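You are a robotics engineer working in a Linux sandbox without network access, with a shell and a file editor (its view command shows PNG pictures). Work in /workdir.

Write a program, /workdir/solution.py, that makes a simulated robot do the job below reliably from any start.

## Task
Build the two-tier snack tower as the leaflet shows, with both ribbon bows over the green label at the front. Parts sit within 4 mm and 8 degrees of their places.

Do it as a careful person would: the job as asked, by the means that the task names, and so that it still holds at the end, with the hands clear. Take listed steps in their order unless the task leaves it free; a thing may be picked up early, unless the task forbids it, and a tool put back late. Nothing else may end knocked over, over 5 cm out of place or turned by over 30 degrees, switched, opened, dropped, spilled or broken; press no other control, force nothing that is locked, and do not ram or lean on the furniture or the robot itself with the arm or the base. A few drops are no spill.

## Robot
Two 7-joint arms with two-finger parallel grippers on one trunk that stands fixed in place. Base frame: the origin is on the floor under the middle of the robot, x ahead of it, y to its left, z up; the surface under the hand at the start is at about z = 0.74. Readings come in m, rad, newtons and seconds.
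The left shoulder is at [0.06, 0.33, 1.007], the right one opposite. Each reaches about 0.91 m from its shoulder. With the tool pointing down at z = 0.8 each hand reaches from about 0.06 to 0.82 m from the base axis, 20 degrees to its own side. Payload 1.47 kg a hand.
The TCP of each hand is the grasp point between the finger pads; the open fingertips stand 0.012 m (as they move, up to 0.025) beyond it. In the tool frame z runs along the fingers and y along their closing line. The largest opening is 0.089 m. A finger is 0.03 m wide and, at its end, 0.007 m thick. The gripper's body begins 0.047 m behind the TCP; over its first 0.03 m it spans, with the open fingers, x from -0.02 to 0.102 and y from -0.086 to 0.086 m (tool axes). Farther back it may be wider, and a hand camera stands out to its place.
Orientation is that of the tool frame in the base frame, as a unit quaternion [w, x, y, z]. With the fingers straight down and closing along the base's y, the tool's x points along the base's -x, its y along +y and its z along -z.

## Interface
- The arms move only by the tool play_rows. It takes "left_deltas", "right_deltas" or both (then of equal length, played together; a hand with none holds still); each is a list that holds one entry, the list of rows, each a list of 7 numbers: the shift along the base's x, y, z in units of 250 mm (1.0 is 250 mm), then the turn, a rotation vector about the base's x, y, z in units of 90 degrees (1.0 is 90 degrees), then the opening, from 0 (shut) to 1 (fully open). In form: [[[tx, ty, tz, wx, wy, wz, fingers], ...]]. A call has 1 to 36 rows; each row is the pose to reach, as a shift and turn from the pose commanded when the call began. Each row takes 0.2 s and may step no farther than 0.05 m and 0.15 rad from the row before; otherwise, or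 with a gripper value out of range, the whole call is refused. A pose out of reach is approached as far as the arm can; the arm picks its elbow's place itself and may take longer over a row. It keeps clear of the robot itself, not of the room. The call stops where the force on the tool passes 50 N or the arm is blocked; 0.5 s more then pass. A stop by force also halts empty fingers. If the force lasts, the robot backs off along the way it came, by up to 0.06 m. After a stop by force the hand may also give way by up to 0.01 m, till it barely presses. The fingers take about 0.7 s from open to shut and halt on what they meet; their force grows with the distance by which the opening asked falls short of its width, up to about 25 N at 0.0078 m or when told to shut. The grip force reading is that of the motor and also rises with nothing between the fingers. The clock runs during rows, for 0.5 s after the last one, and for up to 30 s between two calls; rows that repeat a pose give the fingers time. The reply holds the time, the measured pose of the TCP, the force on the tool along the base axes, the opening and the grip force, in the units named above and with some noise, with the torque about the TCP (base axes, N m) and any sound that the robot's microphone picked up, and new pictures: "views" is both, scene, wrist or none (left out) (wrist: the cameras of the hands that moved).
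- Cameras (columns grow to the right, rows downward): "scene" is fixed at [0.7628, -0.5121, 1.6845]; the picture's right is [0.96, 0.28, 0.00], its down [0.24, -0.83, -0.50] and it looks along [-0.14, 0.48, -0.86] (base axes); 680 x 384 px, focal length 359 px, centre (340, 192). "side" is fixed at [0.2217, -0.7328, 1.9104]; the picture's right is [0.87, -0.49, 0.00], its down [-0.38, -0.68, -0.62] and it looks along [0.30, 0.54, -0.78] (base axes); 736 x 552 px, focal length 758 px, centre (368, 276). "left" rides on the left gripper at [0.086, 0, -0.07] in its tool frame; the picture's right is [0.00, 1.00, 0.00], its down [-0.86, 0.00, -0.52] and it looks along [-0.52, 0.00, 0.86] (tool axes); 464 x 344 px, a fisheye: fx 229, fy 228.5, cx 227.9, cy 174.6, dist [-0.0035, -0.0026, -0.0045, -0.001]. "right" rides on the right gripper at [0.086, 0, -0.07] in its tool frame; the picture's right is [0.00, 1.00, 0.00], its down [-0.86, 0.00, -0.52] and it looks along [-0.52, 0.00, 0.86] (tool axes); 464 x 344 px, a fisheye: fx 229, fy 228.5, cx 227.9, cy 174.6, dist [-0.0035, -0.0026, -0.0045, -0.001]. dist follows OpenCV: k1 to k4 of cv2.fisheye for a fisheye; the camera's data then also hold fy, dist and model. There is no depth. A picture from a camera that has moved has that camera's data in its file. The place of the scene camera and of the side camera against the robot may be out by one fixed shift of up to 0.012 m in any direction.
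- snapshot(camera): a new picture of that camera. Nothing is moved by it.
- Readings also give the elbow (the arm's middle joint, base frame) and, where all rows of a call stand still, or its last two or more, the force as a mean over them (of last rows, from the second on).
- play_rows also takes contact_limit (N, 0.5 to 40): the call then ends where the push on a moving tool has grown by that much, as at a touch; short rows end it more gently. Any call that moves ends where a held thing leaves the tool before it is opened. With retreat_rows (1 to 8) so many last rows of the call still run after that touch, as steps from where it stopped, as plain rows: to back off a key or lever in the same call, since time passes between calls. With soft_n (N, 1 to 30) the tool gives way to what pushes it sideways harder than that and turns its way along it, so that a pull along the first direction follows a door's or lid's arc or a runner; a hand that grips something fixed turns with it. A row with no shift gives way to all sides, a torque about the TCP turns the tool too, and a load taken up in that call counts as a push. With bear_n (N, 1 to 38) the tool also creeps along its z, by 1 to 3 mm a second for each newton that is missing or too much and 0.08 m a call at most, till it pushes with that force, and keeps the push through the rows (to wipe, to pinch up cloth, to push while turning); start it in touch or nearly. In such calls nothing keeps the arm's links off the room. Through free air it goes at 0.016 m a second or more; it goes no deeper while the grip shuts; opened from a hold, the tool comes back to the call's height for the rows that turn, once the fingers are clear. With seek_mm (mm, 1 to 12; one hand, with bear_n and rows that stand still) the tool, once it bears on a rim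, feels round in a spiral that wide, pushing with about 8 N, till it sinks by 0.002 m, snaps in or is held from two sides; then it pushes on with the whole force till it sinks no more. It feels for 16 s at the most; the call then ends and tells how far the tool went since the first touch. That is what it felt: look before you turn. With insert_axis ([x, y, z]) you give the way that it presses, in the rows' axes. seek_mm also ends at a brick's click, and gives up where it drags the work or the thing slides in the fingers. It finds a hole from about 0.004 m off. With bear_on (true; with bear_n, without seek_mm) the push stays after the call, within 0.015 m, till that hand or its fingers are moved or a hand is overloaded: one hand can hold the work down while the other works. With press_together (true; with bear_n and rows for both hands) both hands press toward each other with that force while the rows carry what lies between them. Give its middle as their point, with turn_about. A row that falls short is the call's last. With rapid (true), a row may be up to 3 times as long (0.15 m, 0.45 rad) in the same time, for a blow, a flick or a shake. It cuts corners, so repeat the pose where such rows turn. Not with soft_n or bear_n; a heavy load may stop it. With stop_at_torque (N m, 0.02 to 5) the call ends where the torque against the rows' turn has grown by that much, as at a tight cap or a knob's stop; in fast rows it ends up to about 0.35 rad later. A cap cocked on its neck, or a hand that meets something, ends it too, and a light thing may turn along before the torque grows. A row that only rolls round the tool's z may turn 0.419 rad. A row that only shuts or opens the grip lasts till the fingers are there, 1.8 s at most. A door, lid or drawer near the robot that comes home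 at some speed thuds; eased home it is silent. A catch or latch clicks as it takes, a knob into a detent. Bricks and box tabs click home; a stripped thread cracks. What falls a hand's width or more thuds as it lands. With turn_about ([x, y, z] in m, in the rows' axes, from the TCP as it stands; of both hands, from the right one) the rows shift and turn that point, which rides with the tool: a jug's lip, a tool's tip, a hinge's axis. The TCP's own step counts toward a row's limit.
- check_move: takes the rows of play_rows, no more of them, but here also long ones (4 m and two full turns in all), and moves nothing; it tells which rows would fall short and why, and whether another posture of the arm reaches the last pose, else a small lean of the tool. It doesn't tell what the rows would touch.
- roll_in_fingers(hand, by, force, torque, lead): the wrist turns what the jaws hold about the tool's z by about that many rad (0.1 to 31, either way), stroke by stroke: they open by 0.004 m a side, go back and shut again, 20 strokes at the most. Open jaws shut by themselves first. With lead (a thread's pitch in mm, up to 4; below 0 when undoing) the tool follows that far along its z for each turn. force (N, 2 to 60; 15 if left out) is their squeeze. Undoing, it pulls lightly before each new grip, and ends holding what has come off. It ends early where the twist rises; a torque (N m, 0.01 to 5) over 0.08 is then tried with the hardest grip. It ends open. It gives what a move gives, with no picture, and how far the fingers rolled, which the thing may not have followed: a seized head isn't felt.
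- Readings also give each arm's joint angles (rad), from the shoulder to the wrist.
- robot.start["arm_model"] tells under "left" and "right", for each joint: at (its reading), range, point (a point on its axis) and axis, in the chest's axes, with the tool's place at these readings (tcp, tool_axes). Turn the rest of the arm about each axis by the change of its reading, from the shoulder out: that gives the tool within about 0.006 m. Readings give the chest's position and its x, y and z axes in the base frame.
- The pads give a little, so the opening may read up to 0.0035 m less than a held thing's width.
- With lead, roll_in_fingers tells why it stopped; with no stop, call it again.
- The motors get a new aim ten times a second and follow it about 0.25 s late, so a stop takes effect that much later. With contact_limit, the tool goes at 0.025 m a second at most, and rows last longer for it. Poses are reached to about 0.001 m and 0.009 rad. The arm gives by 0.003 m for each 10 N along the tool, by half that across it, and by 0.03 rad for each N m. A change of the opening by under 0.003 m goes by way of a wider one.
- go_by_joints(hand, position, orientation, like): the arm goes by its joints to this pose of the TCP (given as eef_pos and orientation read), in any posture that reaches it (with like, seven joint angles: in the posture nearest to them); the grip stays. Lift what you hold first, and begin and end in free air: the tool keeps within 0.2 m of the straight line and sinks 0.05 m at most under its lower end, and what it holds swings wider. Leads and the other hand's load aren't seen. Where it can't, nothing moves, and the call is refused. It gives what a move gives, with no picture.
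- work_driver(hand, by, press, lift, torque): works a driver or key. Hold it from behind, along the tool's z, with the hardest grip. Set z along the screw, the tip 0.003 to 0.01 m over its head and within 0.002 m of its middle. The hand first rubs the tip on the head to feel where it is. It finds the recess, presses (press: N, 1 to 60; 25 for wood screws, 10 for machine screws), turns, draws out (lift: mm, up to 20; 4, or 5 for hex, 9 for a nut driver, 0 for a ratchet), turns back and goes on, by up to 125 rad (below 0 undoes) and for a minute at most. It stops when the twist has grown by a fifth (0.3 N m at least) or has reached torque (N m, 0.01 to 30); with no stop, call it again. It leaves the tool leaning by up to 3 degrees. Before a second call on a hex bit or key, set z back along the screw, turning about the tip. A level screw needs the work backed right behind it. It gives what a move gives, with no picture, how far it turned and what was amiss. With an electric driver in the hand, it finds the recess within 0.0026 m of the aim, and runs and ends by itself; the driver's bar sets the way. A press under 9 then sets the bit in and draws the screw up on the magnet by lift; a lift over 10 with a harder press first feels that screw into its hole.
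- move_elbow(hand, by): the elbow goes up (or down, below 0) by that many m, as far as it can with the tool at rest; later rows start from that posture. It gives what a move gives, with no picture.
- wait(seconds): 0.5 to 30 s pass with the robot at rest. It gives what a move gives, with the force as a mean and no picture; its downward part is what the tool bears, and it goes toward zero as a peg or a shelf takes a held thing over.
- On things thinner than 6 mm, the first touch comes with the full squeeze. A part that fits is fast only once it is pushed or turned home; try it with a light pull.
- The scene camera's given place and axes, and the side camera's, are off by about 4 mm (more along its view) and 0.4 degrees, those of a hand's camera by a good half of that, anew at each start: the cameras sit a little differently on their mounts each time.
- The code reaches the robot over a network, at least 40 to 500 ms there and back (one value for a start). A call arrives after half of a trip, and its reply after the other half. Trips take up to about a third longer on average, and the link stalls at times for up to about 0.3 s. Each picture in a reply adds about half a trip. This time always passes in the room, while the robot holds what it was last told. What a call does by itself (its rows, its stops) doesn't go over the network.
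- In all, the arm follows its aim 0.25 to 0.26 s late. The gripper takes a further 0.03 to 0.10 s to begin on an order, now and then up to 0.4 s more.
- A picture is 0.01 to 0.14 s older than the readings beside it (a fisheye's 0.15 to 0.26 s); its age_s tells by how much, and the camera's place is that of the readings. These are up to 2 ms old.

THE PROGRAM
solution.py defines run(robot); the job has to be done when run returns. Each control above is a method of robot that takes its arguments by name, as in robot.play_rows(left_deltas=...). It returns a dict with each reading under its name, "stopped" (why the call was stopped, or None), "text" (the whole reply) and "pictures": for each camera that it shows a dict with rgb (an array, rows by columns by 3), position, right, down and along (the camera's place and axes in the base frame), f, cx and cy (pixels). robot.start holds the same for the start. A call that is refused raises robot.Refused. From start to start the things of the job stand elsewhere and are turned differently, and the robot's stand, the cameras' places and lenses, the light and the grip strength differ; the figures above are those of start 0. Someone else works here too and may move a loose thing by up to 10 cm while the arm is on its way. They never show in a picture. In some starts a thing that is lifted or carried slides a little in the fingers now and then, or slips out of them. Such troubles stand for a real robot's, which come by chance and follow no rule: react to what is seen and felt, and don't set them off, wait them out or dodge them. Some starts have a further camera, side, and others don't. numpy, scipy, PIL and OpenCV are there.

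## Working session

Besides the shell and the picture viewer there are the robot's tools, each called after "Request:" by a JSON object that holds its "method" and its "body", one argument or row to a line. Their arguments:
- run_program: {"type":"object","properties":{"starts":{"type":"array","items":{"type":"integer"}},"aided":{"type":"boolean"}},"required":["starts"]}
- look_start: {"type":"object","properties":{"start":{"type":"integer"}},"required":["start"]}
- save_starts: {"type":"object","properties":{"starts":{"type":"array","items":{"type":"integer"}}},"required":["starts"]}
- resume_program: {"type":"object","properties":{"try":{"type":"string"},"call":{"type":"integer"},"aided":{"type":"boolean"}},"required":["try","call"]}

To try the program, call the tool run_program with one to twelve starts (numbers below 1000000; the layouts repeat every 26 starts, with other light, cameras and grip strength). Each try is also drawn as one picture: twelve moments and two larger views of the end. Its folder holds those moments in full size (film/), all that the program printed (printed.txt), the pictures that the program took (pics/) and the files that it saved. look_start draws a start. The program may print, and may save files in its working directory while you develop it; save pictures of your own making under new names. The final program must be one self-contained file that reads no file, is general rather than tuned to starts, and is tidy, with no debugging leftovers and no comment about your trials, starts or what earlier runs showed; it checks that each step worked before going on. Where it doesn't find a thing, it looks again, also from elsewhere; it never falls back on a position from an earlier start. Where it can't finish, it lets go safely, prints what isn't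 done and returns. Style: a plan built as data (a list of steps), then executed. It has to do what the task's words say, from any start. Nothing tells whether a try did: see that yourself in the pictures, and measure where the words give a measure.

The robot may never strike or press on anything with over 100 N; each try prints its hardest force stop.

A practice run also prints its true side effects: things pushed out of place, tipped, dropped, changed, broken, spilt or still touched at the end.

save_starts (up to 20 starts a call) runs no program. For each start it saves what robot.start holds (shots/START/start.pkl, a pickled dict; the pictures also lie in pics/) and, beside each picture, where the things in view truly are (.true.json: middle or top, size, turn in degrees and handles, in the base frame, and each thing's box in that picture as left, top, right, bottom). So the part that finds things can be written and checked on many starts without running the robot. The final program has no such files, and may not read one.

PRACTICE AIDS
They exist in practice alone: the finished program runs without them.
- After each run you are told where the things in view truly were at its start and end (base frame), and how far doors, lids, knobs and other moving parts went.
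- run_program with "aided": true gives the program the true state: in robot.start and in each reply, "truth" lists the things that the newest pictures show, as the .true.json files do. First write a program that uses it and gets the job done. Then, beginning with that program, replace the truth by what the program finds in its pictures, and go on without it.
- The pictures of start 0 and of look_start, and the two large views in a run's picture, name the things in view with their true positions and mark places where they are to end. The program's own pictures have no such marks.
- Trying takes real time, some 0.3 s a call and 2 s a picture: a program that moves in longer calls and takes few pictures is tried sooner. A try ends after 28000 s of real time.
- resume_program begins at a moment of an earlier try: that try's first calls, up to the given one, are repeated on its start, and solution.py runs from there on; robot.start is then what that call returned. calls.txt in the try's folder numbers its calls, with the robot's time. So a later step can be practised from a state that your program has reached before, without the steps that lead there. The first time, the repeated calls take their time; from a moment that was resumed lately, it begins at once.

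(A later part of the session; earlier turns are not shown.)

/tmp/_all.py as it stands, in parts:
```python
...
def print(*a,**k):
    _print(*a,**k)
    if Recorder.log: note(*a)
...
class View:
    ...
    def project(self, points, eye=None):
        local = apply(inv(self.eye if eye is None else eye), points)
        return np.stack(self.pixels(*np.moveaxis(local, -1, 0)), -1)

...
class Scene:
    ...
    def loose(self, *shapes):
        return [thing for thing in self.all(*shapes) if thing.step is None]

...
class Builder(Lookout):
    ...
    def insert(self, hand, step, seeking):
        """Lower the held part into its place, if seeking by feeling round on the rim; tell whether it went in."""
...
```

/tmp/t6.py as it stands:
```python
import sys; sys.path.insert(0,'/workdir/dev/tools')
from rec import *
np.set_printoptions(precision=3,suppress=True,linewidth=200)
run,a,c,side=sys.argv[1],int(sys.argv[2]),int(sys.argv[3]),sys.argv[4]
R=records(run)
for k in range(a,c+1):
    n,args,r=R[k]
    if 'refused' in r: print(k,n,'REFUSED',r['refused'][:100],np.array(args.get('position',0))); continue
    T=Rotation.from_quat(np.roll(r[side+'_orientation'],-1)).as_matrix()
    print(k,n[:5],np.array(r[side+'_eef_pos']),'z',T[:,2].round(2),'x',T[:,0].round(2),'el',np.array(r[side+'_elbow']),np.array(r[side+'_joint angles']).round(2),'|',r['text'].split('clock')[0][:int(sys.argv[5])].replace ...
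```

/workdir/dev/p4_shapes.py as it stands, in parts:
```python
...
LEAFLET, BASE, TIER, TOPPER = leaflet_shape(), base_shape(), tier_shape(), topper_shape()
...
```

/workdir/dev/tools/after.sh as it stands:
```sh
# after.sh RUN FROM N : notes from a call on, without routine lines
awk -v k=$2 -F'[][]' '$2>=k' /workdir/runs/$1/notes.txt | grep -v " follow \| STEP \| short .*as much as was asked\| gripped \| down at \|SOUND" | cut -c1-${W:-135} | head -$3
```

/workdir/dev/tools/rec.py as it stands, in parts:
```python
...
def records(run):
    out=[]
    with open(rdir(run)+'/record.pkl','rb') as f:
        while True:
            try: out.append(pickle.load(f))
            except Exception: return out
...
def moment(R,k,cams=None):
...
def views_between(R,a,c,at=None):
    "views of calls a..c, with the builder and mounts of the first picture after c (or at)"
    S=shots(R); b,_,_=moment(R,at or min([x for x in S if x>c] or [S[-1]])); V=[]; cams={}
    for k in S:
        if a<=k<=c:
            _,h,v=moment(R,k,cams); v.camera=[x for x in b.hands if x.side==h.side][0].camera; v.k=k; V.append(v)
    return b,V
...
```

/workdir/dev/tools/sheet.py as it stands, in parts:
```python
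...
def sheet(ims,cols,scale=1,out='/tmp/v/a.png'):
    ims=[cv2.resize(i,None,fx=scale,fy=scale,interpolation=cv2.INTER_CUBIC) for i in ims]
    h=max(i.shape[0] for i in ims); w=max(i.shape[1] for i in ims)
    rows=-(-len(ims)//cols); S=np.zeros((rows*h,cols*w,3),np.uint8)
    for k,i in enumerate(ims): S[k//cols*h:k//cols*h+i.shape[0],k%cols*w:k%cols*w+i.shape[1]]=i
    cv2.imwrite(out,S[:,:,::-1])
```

Request:
{"method": "run_program", "body": {
  "starts": [107,109,116,117,118,119,120,121,122,123,124,125]
}}

```text
start 107: the program ran to its end; ended at 1150 s after 675 calls; force stops 0; side effects: none; picture: runs/024_start107/film.png
truly, at the start (base frame, m): tower base middle [0.591, -0.05, 0.765], turned -90.0 degrees; pandan wafer pack middle [0.852, 0.185, 0.759], turned -94.0 degrees; chocolate wafer pack middle [0.836, 0.262, 0.759], turned 161.0 degrees; pandan wafer pack middle [0.643, 0.204, 0.795], turned 47.0 degrees; chocolate wafer pack middle [0.779, 0.449, 0.759], turned 170.0 degrees; pandan wafer pack middle [0.748, -0.05, 0.795], turned -112.0 degrees; chocolate wafer pack middle [0.383, 0.24, 0.759], turned -92.0 degrees; pandan wafer pack middle [0.611, 0.283, 0.795], turned 82.0 degrees; chocolate wafer pack middle [0.693, 0.206, 0.795], turned 73.0 degrees; toffee bar middle [0.51, 0.105, 0.784], turned 175.0 degrees; toffee bar middle [0.592, 0.192, 0.784], turned 27.0 degrees; toffee bar middle [0.531, 0.264, 0.784], turned -162.0 degrees; toffee bar middle [0.455, 0.009, 0.784], turned 56.0 degrees; card column middle [0.491, -0.23, 0.796], turned -5.0 degrees; upper tier middle [0.687, -0.239, 0.799], turned -90.0 degrees; large ribbon hoop middle [0.577, -0.38, 0.762], turned -90.0 degrees
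truly, at the end (base frame, m): tower base middle [0.591, -0.05, 0.765], turned -90.0 degrees; pandan wafer pack middle [0.525, -0.05, 0.809], turned 90.0 degrees; chocolate wafer pack middle [0.545, -0.097, 0.809], turned -45.0 degrees; pandan wafer pack middle [0.592, 0.016, 0.809], turned 0.0 degrees; chocolate wafer pack middle [0.543, -0.003, 0.809], turned 45.0 degrees; pandan wafer pack middle [0.591, -0.116, 0.809], turned 0.0 degrees; chocolate wafer pack middle [0.638, -0.003, 0.809], turned -45.0 degrees; pandan wafer pack middle [0.657, -0.049, 0.809], turned -90.0 degrees; chocolate wafer pack middle [0.638, -0.096, 0.809], turned 45.0 degrees; toffee bar middle [0.626, -0.051, 0.9], turned 88.0 degrees; toffee bar middle [0.592, -0.014, 0.9], turned -1.0 degrees; toffee bar middle [0.555, -0.049, 0.9], turned 88.0 degrees; toffee bar middle [0.591, -0.085, 0.9], turned 179.0 degrees; card column middle [0.591, -0.05, 0.81], turned -91.0 degrees; upper tier middle [0.591, -0.05, 0.897], turned 179.0 degrees; large ribbon hoop middle [0.582, -0.049, 0.794], turned -91.0 degrees
Trouble, put a green pack at the left of the base: the green pack slipped out of the fingers.
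Trouble, put a brown pack at the front right of the base: the brown pack cannot be gripped as planned.
Trouble, lower the small hoop round the bars: the small hoop slipped out of the fingers.
The tower is built.

start 109: the program ran to its end; ended at 788 s after 446 calls; force stops 0; side effects: none; picture: runs/024_start109/film.png
truly, at the start (base frame, m): tower base middle [0.475, 0.078, 0.765], turned 66.0 degrees; pandan wafer pack middle [0.836, 0.323, 0.751], turned -86.0 degrees; chocolate wafer pack middle [0.566, 0.539, 0.786], turned 89.0 degrees; pandan wafer pack middle [0.645, 0.407, 0.795], turned -50.0 degrees; chocolate wafer pack middle [0.617, 0.53, 0.786], turned -80.0 degrees; pandan wafer pack middle [0.647, 0.343, 0.795], turned 76.0 degrees; chocolate wafer pack middle [0.487, 0.277, 0.795], turned -96.0 degrees; pandan wafer pack middle [0.595, 0.396, 0.795], turned 107.0 degrees; chocolate wafer pack middle [0.799, 0.399, 0.786], turned 60.0 degrees; toffee bar middle [0.67, 0.188, 0.784], turned -34.0 degrees; toffee bar middle [0.667, 0.539, 0.775], turned -106.0 degrees; toffee bar middle [0.754, 0.117, 0.784], turned 119.0 degrees; toffee bar middle [0.493, 0.34, 0.784], turned -98.0 degrees; card column middle [0.468, -0.135, 0.796], turned 135.0 degrees; upper tier middle [0.69, -0.15, 0.799], turned -90.0 degrees; large ribbon hoop middle [0.581, -0.29, 0.762], turned -90.0 degrees
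truly, at the end (base frame, m): tower base middle [0.518, 0.078, 0.765], turned -90.0 degrees; pandan wafer pack middle [0.453, 0.078, 0.809], turned 91.0 degrees; chocolate wafer pack middle [0.473, 0.031, 0.809], turned 135.0 degrees; pandan wafer pack middle [0.519, 0.013, 0.809], turned 0.0 degrees; chocolate wafer pack middle [0.565, 0.126, 0.809], turned 135.0 degrees; pandan wafer pack middle [0.519, 0.144, 0.809], turned 0.0 degrees; chocolate wafer pack middle [0.565, 0.031, 0.809], turned 45.0 degrees; pandan wafer pack middle [0.585, 0.078, 0.809], turned 90.0 degrees; chocolate wafer pack middle [0.471, 0.124, 0.809], turned 45.0 degrees; toffee bar middle [0.554, 0.077, 0.9], turned 90.0 degrees; toffee bar middle [0.518, 0.042, 0.9], turned -180.0 degrees; toffee bar middle [0.482, 0.077, 0.9], turned 90.0 degrees; toffee bar middle [0.518, 0.113, 0.9], turned -179.0 degrees; card column middle [0.518, 0.078, 0.81], turned 0.0 degrees; upper tier middle [0.518, 0.077, 0.897], turned 90.0 degrees; large ribbon hoop middle [0.51, 0.078, 0.794], turned -90.0 degrees
The tower is built.

start 116: the program ran to its end; ended at 692 s after 414 calls; force stops 0; side effects: none; picture: runs/024_start116/film.png
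truly, at the start (base frame, m): tower base middle [0.636, 0.036, 0.765], turned 178.0 degrees; pandan wafer pack middle [0.597, 0.215, 0.795], turned -137.0 degrees; chocolate wafer pack middle [0.5, 0.424, 0.795], turned -43.0 degrees; pandan wafer pack middle [0.836, 0.288, 0.786], turned 22.0 degrees; chocolate wafer pack middle [0.68, 0.209, 0.795], turned -97.0 degrees; pandan wafer pack middle [0.679, 0.554, 0.786], turned 122.0 degrees; chocolate wafer pack middle [0.738, 0.508, 0.786], turned -67.0 degrees; pandan wafer pack middle [0.596, 0.368, 0.795], turned 98.0 degrees; chocolate wafer pack middle [0.746, 0.209, 0.795], turned 83.0 degrees; toffee bar middle [0.454, 0.273, 0.784], turned -166.0 degrees; toffee bar middle [0.611, 0.503, 0.775], turned -83.0 degrees; toffee bar middle [0.469, 0.339, 0.784], turned -45.0 degrees; toffee bar middle [0.645, 0.453, 0.784], turned -84.0 degrees; card column middle [0.477, 0.017, 0.796], turned 56.0 degrees; upper tier middle [0.685, -0.154, 0.799], turned -90.0 degrees; large ribbon hoop middle [0.575, -0.294, 0.762], turned -90.0 degrees
truly, at the end (base frame, m): tower base middle [0.637, 0.036, 0.765], turned -90.0 degrees; pandan wafer pack middle [0.637, -0.03, 0.809], turned 180.0 degrees; chocolate wafer pack middle [0.684, -0.012, 0.809], turned -135.0 degrees; pandan wafer pack middle [0.572, 0.037, 0.809], turned 90.0 degrees; chocolate wafer pack middle [0.591, -0.011, 0.809], turned -45.0 degrees; pandan wafer pack middle [0.637, 0.102, 0.809], turned 0.0 degrees; chocolate wafer pack middle [0.59, 0.082, 0.809], turned -136.0 degrees; pandan wafer pack middle [0.704, 0.035, 0.809], turned 90.0 degrees; chocolate wafer pack middle [0.684, 0.082, 0.809], turned 134.0 degrees; toffee bar middle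 [0.673, 0.036, 0.9], turned 90.0 degrees; toffee bar middle [0.601, 0.036, 0.9], turned -91.0 degrees; toffee bar middle [0.636, 0.0, 0.9], turned -1.0 degrees; toffee bar middle [0.637, 0.072, 0.9], turned -1.0 degrees; card column middle [0.637, 0.036, 0.81], turned 180.0 degrees; upper tier middle [0.637, 0.036, 0.897], turned 180.0 degrees; large ribbon hoop middle [0.628, 0.035, 0.794], turned -91.0 degrees
The tower is built.

start 117: the program ran to its end; ended at 1020 s after 539 calls; force stops 0; side effects: none; picture: runs/024_start117/film.png
truly, at the start (base frame, m): tower base middle [0.595, -0.01, 0.765], turned -90.0 degrees; pandan wafer pack middle [0.845, 0.414, 0.759], turned 19.0 degrees; chocolate wafer pack middle [0.747, 0.47, 0.786], turned 50.0 degrees; pandan wafer pack middle [0.752, 0.08, 0.795], turned -73.0 degrees; chocolate wafer pack middle [0.466, 0.211, 0.795], turned -24.0 degrees; pandan wafer pack middle [0.391, 0.286, 0.751], turned -97.0 degrees; chocolate wafer pack middle [0.707, 0.3, 0.795], turned -4.0 degrees; pandan wafer pack middle [0.616, 0.482, 0.751], turned 179.0 degrees; chocolate wafer pack middle [0.505, 0.145, 0.795], turned -136.0 degrees; toffee bar middle [0.723, 0.211, 0.784], turned -152.0 degrees; toffee bar middle [0.521, 0.366, 0.784], turned -66.0 degrees; toffee bar middle [0.611, 0.181, 0.784], turned 81.0 degrees; toffee bar middle [0.404, 0.027, 0.756], turned -168.0 degrees; card column middle [0.511, -0.205, 0.796], turned -54.0 degrees; upper tier middle [0.69, -0.2, 0.799], turned -90.0 degrees; large ribbon hoop middle [0.581, -0.34, 0.762], turned -90.0 degrees
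truly, at the end (base frame, m): tower base middle [0.594, -0.017, 0.765], turned -88.0 degrees; pandan wafer pack middle [0.527, -0.019, 0.809], turned -89.0 degrees; chocolate wafer pack middle [0.544, 0.028, 0.809], turned 47.0 degrees; pandan wafer pack middle [0.659, -0.015, 0.809], turned -88.0 degrees; chocolate wafer pack middle [0.642, -0.062, 0.809], turned -133.0 degrees; pandan wafer pack middle [0.591, 0.05, 0.809], turned 2.0 degrees; chocolate wafer pack middle [0.639, 0.031, 0.809], turned -43.0 degrees; pandan wafer pack middle [0.595, -0.083, 0.809], turned 2.0 degrees; chocolate wafer pack middle [0.549, -0.065, 0.809], turned 136.0 degrees; toffee bar middle [0.595, -0.054, 0.9], turned 1.0 degrees; toffee bar middle [0.594, 0.019, 0.9], turned 1.0 degrees; toffee bar middle [0.631, -0.016, 0.9], turned -88.0 degrees; toffee bar middle [0.559, -0.018, 0.9], turned -89.0 degrees; card column middle [0.594, -0.017, 0.81], turned 2.0 degrees; upper tier middle [0.595, -0.017, 0.897], turned -178.0 degrees; large ribbon hoop middle [0.585, -0.016, 0.794], turned -89.0 degrees
The tower is built.

start 118: the program ran to its end; ended at 892 s after 509 calls; force stops 0; side effects: none; picture: runs/024_start118/film.png
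truly, at the start (base frame, m): tower base middle [0.595, 0.04, 0.765], turned -90.0 degrees; pandan wafer pack middle [0.66, 0.193, 0.795], turned 70.0 degrees; chocolate wafer pack middle [0.685, 0.512, 0.786], turned -93.0 degrees; pandan wafer pack middle [0.524, 0.354, 0.795], turned 128.0 degrees; chocolate wafer pack middle [0.519, 0.522, 0.786], turned 55.0 degrees; pandan wafer pack middle [0.463, 0.428, 0.795], turned 22.0 degrees; chocolate wafer pack middle [0.701, 0.412, 0.795], turned -66.0 degrees; pandan wafer pack middle [0.375, 0.076, 0.751], turned 100.0 degrees; chocolate wafer pack middle [0.743, 0.042, 0.795], turned 115.0 degrees; toffee bar middle [0.522, 0.44, 0.784], turned -49.0 degrees; toffee bar middle [0.471, 0.261, 0.784], turned 123.0 degrees; toffee bar middle [0.823, 0.389, 0.748], turned 92.0 degrees; toffee bar middle [0.643, 0.339, 0.784], turned 149.0 degrees; card column middle [0.416, 0.006, 0.787], turned -95.0 degrees; upper tier middle [0.69, -0.15, 0.799], turned -90.0 degrees; large ribbon hoop middle [0.581, -0.29, 0.762], turned -90.0 degrees
truly, at the end (base frame, m): tower base middle [0.595, 0.04, 0.765], turned -90.0 degrees; pandan wafer pack middle [0.595, -0.026, 0.809], turned 0.0 degrees; chocolate wafer pack middle [0.642, -0.008, 0.809], turned -135.0 degrees; pandan wafer pack middle [0.661, 0.04, 0.809], turned -90.0 degrees; chocolate wafer pack middle [0.548, -0.006, 0.809], turned -45.0 degrees; pandan wafer pack middle [0.595, 0.105, 0.809], turned -180.0 degrees; chocolate wafer pack middle [0.642, 0.087, 0.809], turned -45.0 degrees; pandan wafer pack middle [0.529, 0.04, 0.809], turned -90.0 degrees; chocolate wafer pack middle [0.549, 0.087, 0.809], turned -135.0 degrees; toffee bar middle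 [0.596, 0.004, 0.9], turned 180.0 degrees; toffee bar middle [0.596, 0.077, 0.9], turned -1.0 degrees; toffee bar middle [0.56, 0.04, 0.9], turned -90.0 degrees; toffee bar middle [0.632, 0.04, 0.9], turned 89.0 degrees; card column middle [0.596, 0.04, 0.81], turned 0.0 degrees; upper tier middle [0.596, 0.04, 0.897], turned 0.0 degrees; large ribbon hoop middle [0.585, 0.04, 0.794], turned -90.0 degrees
Trouble, put a toffee bar at the right of the upper tier: the toffee bar slipped out of the fingers.
The tower is built.

start 119: the program ran to its end; ended at 794 s after 453 calls; force stops 0; side effects: none; picture: runs/024_start119/film.png
truly, at the start (base frame, m): tower base middle [0.595, 0.14, 0.765], turned -90.0 degrees; pandan wafer pack middle [0.549, 0.394, 0.795], turned 163.0 degrees; chocolate wafer pack middle [0.737, 0.444, 0.795], turned 83.0 degrees; pandan wafer pack middle [0.505, 0.318, 0.795], turned -97.0 degrees; chocolate wafer pack middle [0.688, 0.292, 0.795], turned 162.0 degrees; pandan wafer pack middle [0.604, 0.654, 0.786], turned -130.0 degrees; chocolate wafer pack middle [0.513, 0.485, 0.795], turned -36.0 degrees; pandan wafer pack middle [0.466, 0.408, 0.795], turned 88.0 degrees; chocolate wafer pack middle [0.709, 0.353, 0.795], turned 52.0 degrees; toffee bar middle [0.463, 0.224, 0.784], turned -97.0 degrees; toffee bar middle [0.461, 0.624, 0.748], turned -169.0 degrees; toffee bar middle [0.822, 0.457, 0.775], turned 123.0 degrees; toffee bar middle [0.642, 0.441, 0.784], turned -106.0 degrees; card column middle [0.385, 0.046, 0.76], turned -113.0 degrees; upper tier middle [0.69, -0.05, 0.799], turned -90.0 degrees; large ribbon hoop middle [0.58, -0.19, 0.762], turned -90.0 degrees
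truly, at the end (base frame, m): tower base middle [0.591, 0.14, 0.765], turned -89.0 degrees; pandan wafer pack middle [0.592, 0.074, 0.809], turned 1.0 degrees; chocolate wafer pack middle [0.543, 0.186, 0.809], turned -133.0 degrees; pandan wafer pack middle [0.59, 0.207, 0.809], turned -179.0 degrees; chocolate wafer pack middle [0.636, 0.188, 0.809], turned 136.0 degrees; pandan wafer pack middle [0.658, 0.142, 0.809], turned -89.0 degrees; chocolate wafer pack middle [0.639, 0.095, 0.809], turned -134.0 degrees; pandan wafer pack middle [0.526, 0.138, 0.809], turned -89.0 degrees; chocolate wafer pack middle [0.546, 0.092, 0.809], turned -43.0 degrees; toffee bar middle [0.592, 0.103, 0.9], turned 1.0 degrees; toffee bar middle [0.556, 0.138, 0.9], turned 91.0 degrees; toffee bar middle [0.592, 0.176, 0.9], turned 2.0 degrees; toffee bar middle [0.628, 0.14, 0.9], turned -89.0 degrees; card column middle [0.592, 0.14, 0.81], turned -179.0 degrees; upper tier middle [0.592, 0.139, 0.897], turned -89.0 degrees; large ribbon hoop middle [0.582, 0.14, 0.794], turned -89.0 degrees
Trouble, put a toffee bar at the front of the upper tier: the toffee bar slipped out of the fingers.
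The tower is built.

start 120: the program ran to its end; ended at 1036 s after 483 calls; force stops 0; side effects: none; picture: runs/024_start120/film.png
truly, at the start (base frame, m): tower base middle [0.595, -0.06, 0.765], turned -90.0 degrees; pandan wafer pack middle [0.747, 0.333, 0.795], turned -140.0 degrees; chocolate wafer pack middle [0.567, 0.35, 0.795], turned -169.0 degrees; pandan wafer pack middle [0.867, 0.165, 0.786], turned -138.0 degrees; chocolate wafer pack middle [0.482, 0.142, 0.795], turned -177.0 degrees; pandan wafer pack middle [0.397, 0.034, 0.751], turned -88.0 degrees; chocolate wafer pack middle [0.595, 0.088, 0.795], turned 128.0 degrees; pandan wafer pack middle [0.681, 0.26, 0.795], turned -33.0 degrees; chocolate wafer pack middle [0.721, 0.147, 0.795], turned -18.0 degrees; toffee bar middle [0.772, 0.256, 0.784], turned 72.0 degrees; toffee bar middle [0.685, 0.408, 0.775], turned 75.0 degrees; toffee bar middle [0.491, 0.188, 0.784], turned 101.0 degrees; toffee bar middle [0.63, 0.423, 0.775], turned -128.0 degrees; card column middle [0.381, -0.187, 0.76], turned 14.0 degrees; upper tier middle [0.69, -0.25, 0.799], turned -90.0 degrees; large ribbon hoop middle [0.581, -0.39, 0.762], turned -90.0 degrees
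truly, at the end (base frame, m): tower base middle [0.592, -0.06, 0.765], turned -89.0 degrees; pandan wafer pack middle [0.593, -0.127, 0.809], turned -179.0 degrees; chocolate wafer pack middle [0.637, -0.013, 0.809], turned 136.0 degrees; pandan wafer pack middle [0.591, 0.005, 0.809], turned 1.0 degrees; chocolate wafer pack middle [0.546, -0.109, 0.809], turned 136.0 degrees; pandan wafer pack middle [0.525, -0.061, 0.809], turned -89.0 degrees; chocolate wafer pack middle [0.639, -0.107, 0.809], turned -134.0 degrees; pandan wafer pack middle [0.658, -0.059, 0.809], turned 91.0 degrees; chocolate wafer pack middle [0.545, -0.014, 0.809], turned 46.0 degrees; toffee bar middle [0.593, -0.097, 0.9], turned 1.0 degrees; toffee bar middle [0.556, -0.061, 0.9], turned -89.0 degrees; toffee bar middle [0.628, -0.059, 0.9], turned 91.0 degrees; toffee bar middle [0.591, -0.025, 0.9], turned -179.0 degrees; card column middle [0.591, -0.06, 0.81], turned 91.0 degrees; upper tier middle [0.592, -0.061, 0.897], turned 1.0 degrees; large ribbon hoop middle [0.583, -0.061, 0.794], turned -89.0 degrees
Trouble, set the upper tier on the column: the upper tier slipped out of the fingers.
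The tower is built.

start 121: the program ran to its end; ended at 1088 s after 592 calls; force stops 0; side effects: none; picture: runs/024_start121/film.png
truly, at the start (base frame, m): tower base middle [0.645, 0.04, 0.765], turned -90.0 degrees; pandan wafer pack middle [0.558, 0.411, 0.795], turned 123.0 degrees; chocolate wafer pack middle [0.649, 0.318, 0.795], turned -69.0 degrees; pandan wafer pack middle [0.447, 0.093, 0.751], turned -94.0 degrees; chocolate wafer pack middle [0.613, 0.41, 0.795], turned 85.0 degrees; pandan wafer pack middle [0.872, 0.344, 0.786], turned -19.0 degrees; chocolate wafer pack middle [0.788, 0.524, 0.786], turned -137.0 degrees; pandan wafer pack middle [0.548, 0.234, 0.795], turned -42.0 degrees; chocolate wafer pack middle [0.702, 0.395, 0.795], turned -176.0 degrees; toffee bar middle [0.74, 0.177, 0.784], turned 147.0 degrees; toffee bar middle [0.644, 0.506, 0.775], turned 145.0 degrees; toffee bar middle [0.773, 0.233, 0.784], turned 42.0 degrees; toffee bar middle [0.701, 0.519, 0.775], turned 132.0 degrees; card column middle [0.542, -0.117, 0.796], turned 171.0 degrees; upper tier middle [0.74, -0.15, 0.799], turned -90.0 degrees; large ribbon hoop middle [0.631, -0.29, 0.762], turned -90.0 degrees
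truly, at the end (base frame, m): tower base middle [0.645, 0.04, 0.765], turned -90.0 degrees; pandan wafer pack middle [0.645, -0.026, 0.809], turned -180.0 degrees; chocolate wafer pack middle [0.692, -0.006, 0.809], turned -135.0 degrees; pandan wafer pack middle [0.58, 0.04, 0.809], turned -90.0 degrees; chocolate wafer pack middle [0.599, -0.006, 0.809], turned 135.0 degrees; pandan wafer pack middle [0.645, 0.106, 0.809], turned 0.0 degrees; chocolate wafer pack middle [0.599, 0.086, 0.809], turned 45.0 degrees; pandan wafer pack middle [0.712, 0.04, 0.809], turned 90.0 degrees; chocolate wafer pack middle [0.692, 0.086, 0.809], turned 135.0 degrees; toffee bar middle [0.647, 0.077, 0.9], turned 179.0 degrees; toffee bar middle [0.645, 0.003, 0.9], turned 179.0 degrees; toffee bar middle [0.61, 0.041, 0.9], turned 89.0 degrees; toffee bar middle [0.682, 0.039, 0.9], turned 88.0 degrees; card column middle [0.645, 0.041, 0.81], turned -91.0 degrees; upper tier middle [0.646, 0.04, 0.897], turned 179.0 degrees; large ribbon hoop middle [0.636, 0.042, 0.794], turned -90.0 degrees
Trouble, put a green pack at the front of the base: the green pack is not where it was.
Trouble, put a toffee bar at the front of the upper tier: the toffee bar slipped out of the fingers.
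Trouble, lower the small hoop round the bars: the small hoop is not where it was.
Trouble, put the crescent in the post: the crescent topper slipped out of the fingers.
Trouble, put the crescent in the post: no grip on the crescent topper was found.
Trouble, put the crescent in the post: no grip on the crescent topper was found.
Trouble, put the crescent in the post: no grip on the crescent topper was found.
Trouble, put the crescent in the post: no grip on the crescent topper was found.
Trouble, put the crescent in the post: no grip on the crescent topper was found.
Trouble, put the crescent in the post: no grip on the crescent topper was found.
Trouble, put the crescent in the post: no grip on the crescent topper was found.
Trouble, put the crescent in the post: no grip on the crescent topper was found.
Trouble, put the crescent in the post: no grip on the crescent topper was found.
Trouble, put the crescent in the post: no grip on the crescent topper was found.
Trouble, put the crescent in the post: no grip on the crescent topper was found.
Trouble, put the crescent in the post: no grip on the crescent topper was found.
Trouble, put the crescent in the post: no grip on the crescent topper was found.
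Not done: put the crescent in the post.
Not done: check the whole tower.

start 122: the program ran to its end; ended at 888 s after 480 calls; force stops 0; side effects: none; picture: runs/024_start122/film.png
truly, at the start (base frame, m): tower base middle [0.595, -0.06, 0.765], turned -90.0 degrees; pandan wafer pack middle [0.797, 0.2, 0.786], turned 69.0 degrees; chocolate wafer pack middle [0.721, 0.431, 0.786], turned -70.0 degrees; pandan wafer pack middle [0.88, 0.22, 0.786], turned -157.0 degrees; chocolate wafer pack middle [0.757, -0.023, 0.795], turned 84.0 degrees; pandan wafer pack middle [0.737, -0.129, 0.795], turned -124.0 degrees; chocolate wafer pack middle [0.549, 0.446, 0.759], turned -176.0 degrees; pandan wafer pack middle [0.65, 0.336, 0.795], turned 162.0 degrees; chocolate wafer pack middle [0.496, 0.407, 0.786], turned -81.0 degrees; toffee bar middle [0.66, 0.281, 0.784], turned 123.0 degrees; toffee bar middle [0.523, 0.228, 0.784], turned 35.0 degrees; toffee bar middle [0.743, 0.248, 0.784], turned 109.0 degrees; toffee bar middle [0.494, 0.087, 0.784], turned 131.0 degrees; card column middle [0.504, -0.223, 0.796], turned -89.0 degrees; upper tier middle [0.69, -0.25, 0.799], turned -90.0 degrees; large ribbon hoop middle [0.581, -0.39, 0.762], turned -90.0 degrees
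truly, at the end (base frame, m): tower base middle [0.595, -0.06, 0.765], turned -90.0 degrees; pandan wafer pack middle [0.594, -0.126, 0.809], turned 0.0 degrees; chocolate wafer pack middle [0.643, -0.013, 0.809], turned 135.0 degrees; pandan wafer pack middle [0.529, -0.06, 0.809], turned -90.0 degrees; chocolate wafer pack middle [0.643, -0.107, 0.809], turned 45.0 degrees; pandan wafer pack middle [0.661, -0.059, 0.809], turned -90.0 degrees; chocolate wafer pack middle [0.548, -0.012, 0.809], turned 45.0 degrees; pandan wafer pack middle [0.596, 0.007, 0.809], turned -180.0 degrees; chocolate wafer pack middle [0.548, -0.107, 0.809], turned -45.0 degrees; toffee bar middle [0.594, -0.024, 0.9], turned 0.0 degrees; toffee bar middle [0.596, -0.097, 0.9], turned 1.0 degrees; toffee bar middle [0.559, -0.061, 0.9], turned 91.0 degrees; toffee bar middle [0.631, -0.059, 0.9], turned 91.0 degrees; card column middle [0.595, -0.06, 0.81], turned -179.0 degrees; upper tier middle [0.595, -0.06, 0.897], turned 1.0 degrees; large ribbon hoop middle [0.586, -0.06, 0.794], turned -90.0 degrees
Trouble, put a brown pack at the front left of the base: the brown pack is not where it was.
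The tower is built.

start 123: the program ran to its end; ended at 887 s after 538 calls; force stops 0; side effects: none; picture: runs/024_start123/film.png
truly, at the start (base frame, m): tower base middle [0.491, -0.186, 0.765], turned 5.0 degrees; pandan wafer pack middle [0.594, 0.067, 0.795], turned -76.0 degrees; chocolate wafer pack middle [0.645, -0.01, 0.795], turned -69.0 degrees; pandan wafer pack middle [0.848, 0.262, 0.751], turned 96.0 degrees; chocolate wafer pack middle [0.568, 0.284, 0.795], turned 72.0 degrees; pandan wafer pack middle [0.712, 0.181, 0.795], turned -81.0 degrees; chocolate wafer pack middle [0.518, 0.369, 0.786], turned 153.0 degrees; pandan wafer pack middle [0.655, 0.213, 0.795], turned 180.0 degrees; chocolate wafer pack middle [0.484, 0.277, 0.795], turned -21.0 degrees; toffee bar middle [0.712, 0.4, 0.775], turned 41.0 degrees; toffee bar middle [0.516, 0.125, 0.784], turned -74.0 degrees; toffee bar middle [0.403, 0.21, 0.748], turned -93.0 degrees; card column middle [0.739, -0.133, 0.796], turned 161.0 degrees; upper tier middle [0.687, -0.262, 0.799], turned -90.0 degrees; large ribbon hoop middle [0.579, -0.403, 0.762], turned -90.0 degrees; small ribbon hoop middle [0.584, -0.403, 0.762], turned -90.0 degrees
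truly, at the end (base frame, m): tower base middle [0.523, -0.154, 0.765], turned -90.0 degrees; pandan wafer pack middle [0.59, -0.154, 0.809], turned -91.0 degrees; chocolate wafer pack middle [0.57, -0.2, 0.809], turned -135.0 degrees; pandan wafer pack middle [0.458, -0.155, 0.809], turned -89.0 degrees; chocolate wafer pack middle [0.477, -0.202, 0.809], turned 135.0 degrees; pandan wafer pack middle [0.524, -0.221, 0.809], turned -180.0 degrees; chocolate wafer pack middle [0.571, -0.107, 0.809], turned 135.0 degrees; pandan wafer pack middle [0.523, -0.088, 0.809], turned -179.0 degrees; chocolate wafer pack middle [0.477, -0.107, 0.809], turned 46.0 degrees; toffee bar middle [0.523, -0.191, 0.9], turned -180.0 degrees; toffee bar middle [0.559, -0.153, 0.9], turned -90.0 degrees; toffee bar middle [0.522, -0.118, 0.9], turned -180.0 degrees; toffee bar middle [0.487, -0.154, 0.9], turned -90.0 degrees; card column middle [0.523, -0.154, 0.81], turned 90.0 degrees; upper tier middle [0.523, -0.154, 0.897], turned -90.0 degrees; large ribbon hoop middle [0.514, -0.154, 0.794], turned -90.0 degrees
Trouble, put a toffee bar at the left of the upper tier: the left arm found no free way.
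Trouble, put a toffee bar at the front of the upper tier: the toffee bar is not where it was.
The tower is built.

start 124: the program ran to its end; ended at 967 s after 470 calls; force stops 0; side effects: none; picture: runs/024_start124/film.png
truly, at the start (base frame, m): tower base middle [0.595, -0.06, 0.765], turned -90.0 degrees; pandan wafer pack middle [0.506, 0.437, 0.786], turned 15.0 degrees; chocolate wafer pack middle [0.532, 0.158, 0.795], turned 121.0 degrees; pandan wafer pack middle [0.706, 0.292, 0.795], turned -57.0 degrees; chocolate wafer pack middle [0.799, 0.216, 0.786], turned 1.0 degrees; pandan wafer pack middle [0.765, 0.276, 0.795], turned -74.0 degrees; chocolate wafer pack middle [0.798, 0.409, 0.786], turned -15.0 degrees; pandan wafer pack middle [0.653, 0.351, 0.795], turned -55.0 degrees; chocolate wafer pack middle [0.641, 0.418, 0.786], turned -83.0 degrees; toffee bar middle [0.562, 0.206, 0.784], turned 24.0 degrees; toffee bar middle [0.491, 0.325, 0.784], turned 89.0 degrees; toffee bar middle [0.41, -0.105, 0.748], turned -92.0 degrees; toffee bar middle [0.515, 0.215, 0.784], turned -135.0 degrees; card column middle [0.38, -0.186, 0.76], turned 1.0 degrees; upper tier middle [0.69, -0.25, 0.799], turned -90.0 degrees; large ribbon hoop middle [0.581, -0.39, 0.762], turned -90.0 degrees
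truly, at the end (base frame, m): tower base middle [0.595, -0.06, 0.765], turned -90.0 degrees; pandan wafer pack middle [0.594, -0.127, 0.809], turned -180.0 degrees; chocolate wafer pack middle [0.642, -0.107, 0.809], turned -135.0 degrees; pandan wafer pack middle [0.596, 0.006, 0.809], turned 0.0 degrees; chocolate wafer pack middle [0.548, -0.106, 0.809], turned -45.0 degrees; pandan wafer pack middle [0.662, -0.059, 0.809], turned -90.0 degrees; chocolate wafer pack middle [0.548, -0.014, 0.809], turned -135.0 degrees; pandan wafer pack middle [0.53, -0.06, 0.809], turned -90.0 degrees; chocolate wafer pack middle [0.642, -0.014, 0.809], turned 135.0 degrees; toffee bar middle [0.594, -0.096, 0.9], turned 0.0 degrees; toffee bar middle [0.594, -0.025, 0.9], turned 0.0 degrees; toffee bar middle [0.558, -0.061, 0.9], turned 90.0 degrees; toffee bar middle [0.63, -0.06, 0.9], turned -90.0 degrees; card column middle [0.595, -0.06, 0.81], turned 0.0 degrees; upper tier middle [0.594, -0.06, 0.897], turned -180.0 degrees; large ribbon hoop middle [0.586, -0.058, 0.794], turned -91.0 degrees
Trouble, set the upper tier on the column: the upper tier does not sit right.
The tower is built.

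start 125: the program ran to its end; ended at 832 s after 449 calls; force stops 0; side effects: none; picture: runs/024_start125/film.png
truly, at the start (base frame, m): tower base middle [0.595, 0.04, 0.765], turned -90.0 degrees; pandan wafer pack middle [0.461, 0.374, 0.795], turned -131.0 degrees; chocolate wafer pack middle [0.733, 0.079, 0.795], turned 114.0 degrees; pandan wafer pack middle [0.74, 0.293, 0.795], turned 115.0 degrees; chocolate wafer pack middle [0.491, 0.215, 0.795], turned 76.0 degrees; pandan wafer pack middle [0.562, 0.33, 0.795], turned 57.0 degrees; chocolate wafer pack middle [0.785, 0.522, 0.786], turned -124.0 degrees; pandan wafer pack middle [0.389, 0.106, 0.759], turned 169.0 degrees; chocolate wafer pack middle [0.503, 0.312, 0.795], turned -78.0 degrees; toffee bar middle [0.821, 0.353, 0.775], turned 51.0 degrees; toffee bar middle [0.703, 0.526, 0.748], turned 1.0 degrees; toffee bar middle [0.65, 0.314, 0.784], turned 74.0 degrees; toffee bar middle [0.668, 0.443, 0.784], turned 90.0 degrees; card column middle [0.752, -0.008, 0.796], turned 81.0 degrees; upper tier middle [0.69, -0.15, 0.799], turned -90.0 degrees; large ribbon hoop middle [0.58, -0.29, 0.762], turned -90.0 degrees
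truly, at the end (base frame, m): tower base middle [0.589, 0.038, 0.765], turned -89.0 degrees; pandan wafer pack middle [0.588, 0.104, 0.809], turned -179.0 degrees; chocolate wafer pack middle [0.542, 0.083, 0.809], turned -134.0 degrees; pandan wafer pack middle [0.656, 0.039, 0.809], turned -89.0 degrees; chocolate wafer pack middle [0.637, -0.008, 0.809], turned 46.0 degrees; pandan wafer pack middle [0.59, -0.028, 0.809], turned 1.0 degrees; chocolate wafer pack middle [0.543, -0.01, 0.809], turned 136.0 degrees; pandan wafer pack middle [0.523, 0.038, 0.809], turned -89.0 degrees; chocolate wafer pack middle [0.635, 0.086, 0.809], turned 136.0 degrees; toffee bar middle [0.589, 0.074, 0.9], turned 1.0 degrees; toffee bar middle [0.552, 0.037, 0.9], turned 91.0 degrees; toffee bar middle [0.625, 0.038, 0.9], turned 91.0 degrees; toffee bar middle [0.59, 0.001, 0.9], turned 0.0 degrees; card column middle [0.589, 0.038, 0.81], turned 91.0 degrees; upper tier middle [0.589, 0.038, 0.897], turned 91.0 degrees; large ribbon hoop middle [0.58, 0.038, 0.794], turned -89.0 degrees
The tower is built.
```

```bash
cd /workdir/dev; grep -n "slipped" ../runs/024_start121/notes.txt | cut -c1-120; K=$(grep "crescent topper slipped" ../runs/024_start121/notes.txt | head -1 | sed 's/^\[\([0-9]*\)\].*/\1/'); echo $K; bash tools/after.sh 024_start121 $((K-12)) 16 | cut -c1-170; python3 tools/scan.py 024 | cut -c1-150 | paste - -
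```

```text
232:[394] Trouble, put a toffee bar at the front of the upper tier: the toffee bar slipped out of the fingers.
269:[466] Trouble, put the crescent in the post: the crescent topper slipped out of the fingers.
466
[455] track small hoop [0.26 0.79 1.49] 0.539 0.919 86
[455] fetch right crescent topper [ 0.7843 -0.3023  0.8012] slant 15 0.051 0.007 0.00164
[459] track crescent topper [0.19 0.35 0.1 ] 0.511 0.73 100
[466] short right [-0.0004  0.0005  0.0004] stopped (right hand): the held thing left the tool; the commanded pose is now the measured 
[466] Trouble, put the crescent in the post: the crescent topper slipped out of the fingers.
[473] search crescent topper resting [ 0.7019 -0.0498  0.7671] 0.33 2.26 0.63
[473] Trouble, put the crescent in the post: no grip on the crescent topper was found.
[487] search crescent topper resting [ 0.7036 -0.0514  0.767 ] 0.331 2.13 0.76
[487] Trouble, put the crescent in the post: no grip on the crescent topper was found.
[494] search crescent topper leaning [ 0.7021 -0.0498  0.7675] 0.351 2.03 0.67
[494] Trouble, put the crescent in the post: no grip on the crescent topper was found.
[500] search crescent topper resting [ 0.7019 -0.0498  0.7681] 0.337 2.08 0.7
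[500] Trouble, put the crescent in the post: no grip on the crescent topper was found.
[506] search crescent topper leaning [ 0.7021 -0.0496  0.7671] 0.336 2.08 0.72
[506] Trouble, put the crescent in the post: no grip on the crescent topper was found.
[519] search crescent topper resting [ 0.7042 -0.0508  0.7638] 0.424 2.1 0.75
024_start107 | wall 2 | 331:pl F1 g2	024_start109 | wall 61
024_start116 | wall 45	024_start117 | wall 22
024_start118 | wall 83	024_start119 | wall 21
024_start120 | wall 87	024_start121 | wall 74
024_start122 | wall 14	024_start123 | wall 24
024_start124 | wall 78	024_start125 | wall 36
```

```bash
cd /workdir/dev; grep "no free way" -B12 ../runs/024_start123/notes.txt | grep -v "STEP\|follow" | cut -c1-190; echo; grep "does not sit" -B9 -A6 ../runs/024_start124/notes.txt | grep -v "STEP" | cut -c1-170; echo; grep -c "refused" ../runs/024_*/notes.txt | cut -d/ -f3- | paste -s | cut -c1-400
```

```text
[384] track toffee bar [ 0.81 -0.18  0.  ] 0.364 0.917 60
[388] gripped 0.0002 [-0.09  0.27 -0.23] 0.367 [-1.  -0.1 -0.5]
[390] set down [0.4963 0.0751 0.749 ] [-0. -0.  1.] 60
[391] refused it found no way there; nothing moved
[395] by rows False [-1.28 -0.56  1.2   2.11 -1.82 -0.3  -0.48] [-0.59 -0.23  0.72  2.24 -1.56  0.09 -0.99]
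[395] posture [-1.28 -0.56  1.2   2.11 -1.82 -0.3  -0.48] [-0.59 -0.23  0.72  2.24 -1.56  0.09 -0.99]
[396] refused it found no way there; nothing moved
[398] by rows False [-1.61 -0.82  1.12  1.76 -1.76 -0.47 -0.02] [-0.93 -0.25  0.91  1.91 -1.18  0.25 -0.94]
[398] posture [-1.61 -0.82  1.12  1.76 -1.76 -0.47 -0.02] [-0.93 -0.25  0.91  1.91 -1.18  0.25 -0.94]
[399] refused it found no way there; nothing moved
[401] by rows False [-1.7  -0.81  0.91  1.48 -1.69 -0.43  0.28] [-1.17 -0.43  0.85  1.66 -1.14  0.1  -0.61]
[401] posture [-1.7  -0.81  0.91  1.48 -1.69 -0.43  0.28] [-1.17 -0.43  0.85  1.66 -1.14  0.1  -0.61]
[401] Trouble, put a toffee bar at the left of the upper tier: the left arm found no free way.

[285] follow base [ 0.62 -3.53  0.  ] 3.75 0.917 24
[285] track card column [0. 0. 0.] 1.71e-06 0 0
[285] measure upper tier [-0.27 -0.95 -0.3 ] 0.131 0.993 137
[288] short right [0.0001 0.0004 0.0098] stopped in row 6 (right hand): the force on the tool changed by as much as was asked; the  [ 0.7 -0.6 -0.7]
[288] INSERT set the upper tier on the column [-0.27  0.55  6.75] 0.172 [ 0.7 -0.6 -0.7]
[289] bear   [1.5 0.8 3.6]
[289] SOUGHT [-0.89 -1.58  1.17] 1.49 [1.5 0.8 3.6]
[293] follow base [ 0.26 -0.19  0.  ] 0.124 1 23
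[293] track upper tier [-1.93  3.59  0.23] 2.47 0.978 185
[293] Trouble, set the upper tier on the column: the upper tier does not sit right.
[300] follow base [-0.33 -0.16  0.  ] 0.432 0.49 153
[300] search upper tier resting [ 0.595  -0.0605  0.8967] 1 3.27 0.99
[300] fetch left upper tier [ 0.595  -0.0605  0.8967] slant 0.125 0.026 0.01 0.078
[304] track upper tier [-0.29  0.18  0.14] 0.284 0.965 199
[308] gripped -0.0006 [-0.38  0.64 -0.02] 0.0344 [-0.1  0.2  0. ]

024_start107/notes.txt:1	024_start109/notes.txt:0	024_start116/notes.txt:0	024_start117/notes.txt:2	024_start118/notes.txt:0	024_start119/notes.txt:0	024_start120/notes.txt:0	024_start121/notes.txt:0	024_start122/notes.txt:0	024_start123/notes.txt:5	024_start124/notes.txt:0	024_start125/notes.txt:0
```

```bash
cd /workdir/dev; python3 - <<'EOF'
import sys; sys.path.insert(0,'/workdir/dev/tools')
from rec import *
R=records('024_start121')
b,V=views_between(R,467,473)
ims=[]
for v in V[:3]:
    h=[h for h in b.hands if h.camera is v.camera][0]
    t=b.scene.loose(TOPPER)
    p=v.project(np.array([0.7019,-0.0498,0.767])); x,y=int(p[0]),int(p[1]); im=cv2.copyMakeBorder(v.image,80,80,80,80,0)[y:y+160,x:x+160]
    ims.append(cv2.resize(im,None,fx=2.8,fy=2.8,interpolation=cv2.INTER_CUBIC))
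sheet(ims,3)
b,h,v=moment(R,487)
print([ (t.shape.name,t.frame.round(3)) for t in b.scene.loose(TOPPER)])
EOF
python3 /tmp/t6.py 024_start121 460 466 right 10 | cut -c1-170; sed -n '/^def topper_shape/,/^SNACKS/p' p4_shapes.py | head -50
```

```text
[]
460 play_ [ 0.773 -0.297  0.864] z [ 0.25 -0.07 -0.96] x [0.97 0.03 0.25] el [ 0.303 -0.313  1.183] [ 0.08  0.77 -0.02  1.31 -0.1   0.82  0.11] | 
461 play_ [ 0.773 -0.297  0.864] z [ 0.25 -0.07 -0.96] x [0.97 0.03 0.25] el [ 0.303 -0.313  1.183] [ 0.08  0.77 -0.02  1.31 -0.1   0.82  0.11] | 
462 play_ [ 0.783 -0.3    0.832] z [ 0.25 -0.07 -0.96] x [0.97 0.02 0.25] el [ 0.315 -0.313  1.164] [ 0.07  0.85 -0.02  1.26 -0.1   0.78  0.1 ] | 
463 play_ [ 0.782 -0.3    0.832] z [ 0.25 -0.07 -0.96] x [0.97 0.02 0.25] el [ 0.315 -0.313  1.164] [ 0.07  0.85 -0.02  1.26 -0.1   0.78  0.1 ] | 
464 play_ [ 0.783 -0.3    0.865] z [ 0.25 -0.07 -0.96] x [0.97 0.02 0.25] el [ 0.307 -0.312  1.171] [ 0.07  0.81 -0.01  1.24 -0.09  0.85  0.1 ] | 
465 play_ [ 0.783 -0.299  0.945] z [ 0.25 -0.07 -0.97] x [0.97 0.02 0.25] el [ 0.298 -0.312  1.189] [ 0.07  0.75 -0.01  1.1  -0.09  1.04  0.08] | 
466 go_by [0.643 0.04  1.036] z [ 0.26 -0.01 -0.96] x [ 0.96 -0.02  0.26] el [ 0.237 -0.208  1.214] [ 0.6   0.63  0.02  1.04 -0.18  1.26  0.68] | 
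def topper_shape():
    centre, half = np.array([0, 0.040]), 0.006
    hollow = centre + 0.0053 * np.array([math.cos(math.radians(126)), math.sin(math.radians(126))])
    crescent = np.vstack([circle(0.0258, 26, centre, (173, 440)), circle(0.0227, 24, hollow, (419, 174))])
    neck, pin = circle(0.007, 16), circle(0.00275, 16)
    upright = pose(axes=np.array([Y, Z, X]).T)
    across = uprights(crescent, -half, half, 0.002)
    blade = [rim(crescent, half), rim(crescent, -half, -1), across[np.linalg.norm(across[:, :2] - centre, axis=1) > 0.025]]
    edges = np.vstack([moved(upright, np.vstack(blade)), uprights(neck, 0, 0.012), rim(neck, 0, -1),
                       uprights(pin, 0.004 - PIN_LENGTH, -0.002, 0.003), rim(circle(0.001, 12), -PIN_LENGTH, -1)])
    patches = np.vstack([moved(upright, cap(crescent, side * half, 0.003, side)) for side in (1, -1)]
                        + [moved(upright, wall(crescent[::2], -half, half, 0.007)), wall(neck[::2], 0, 0.014, 0.005),
                           wall(pin[::4], -PIN_LENGTH, 0, 0.005)])
    solids = [solid(shift(z=centre[1]) @ upright, (0, 0, half), disc=0.0258),
              drum(0.007, 0, 0.014), drum(0.00275, -PIN_LENGTH, 0)]
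    rests = [shift(z=STAND_TOP)] + [shift(z=0.0068) @ turn(Y, a) @ shift(z=-0.02) for a in (90, -90)]
    return Shape("crescent topper", (YELLOW,), edges, patches, solids, rests)


def leaflet_shape():
    slope = shift(-0.005, 0, 0.005) @ turn(Y, -60) @ shift(0.153)
    sheet = oblong(0.306, 0.42)
    return Shape("leaflet", (PAPER, WHITE, CARD, BROWN, YELLOW, GREEN, RED), moved(slope, rim(sheet, 0, walled=False)),
                 moved(slope, cap(sheet, 0, 0.025)),
                 [solid(slope @ shift(z=-0.002), (0.153, 0.21, 0.002)), block((0.02, 0.17), (-0.21, 0.21), (0, 0.004)),
                  block((0.135, 0.17), (-0.21, 0.21), (0, 0.25))])


MAT = Shape("mat", (BLUE,), rim(oblong(*MAT_SIZE), MAT_TOP - TABLE), cap(oblong(*MAT_SIZE), MAT_TOP - TABLE, 0.025), [])
LEAFLET, BASE, TIER, TOPPER = leaflet_shape(), base_shape(), tier_shape(), topper_shape()
LABEL = label_shape()
LARGE_HOOP, SMALL_HOOP = hoop_shape("large hoop", 0.0855), hoop_shape("small hoop", 0.052)
COLUMN = box_shape("card column", CARD, 0.040, 0.040, 0.094)
GREEN_PACK = box_shape("green pack", GREEN, 0.022, 0.038, 0.092)
BROWN_PACK = box_shape("brown pack", BROWN, 0.022, 0.038, 0.092)
TOFFEE = box_shape("toffee bar", YELLOW, 0.016, 0.032, 0.070)
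STAND = box_shape("topper's stand", CARD, 0.036, 0.056, STAND_TOP, may_lie=False)
SNACKS, HOOPS = (GREEN_PACK, BROWN_PACK, TOFFEE), (LARGE_HOOP, SMALL_HOOP)
```

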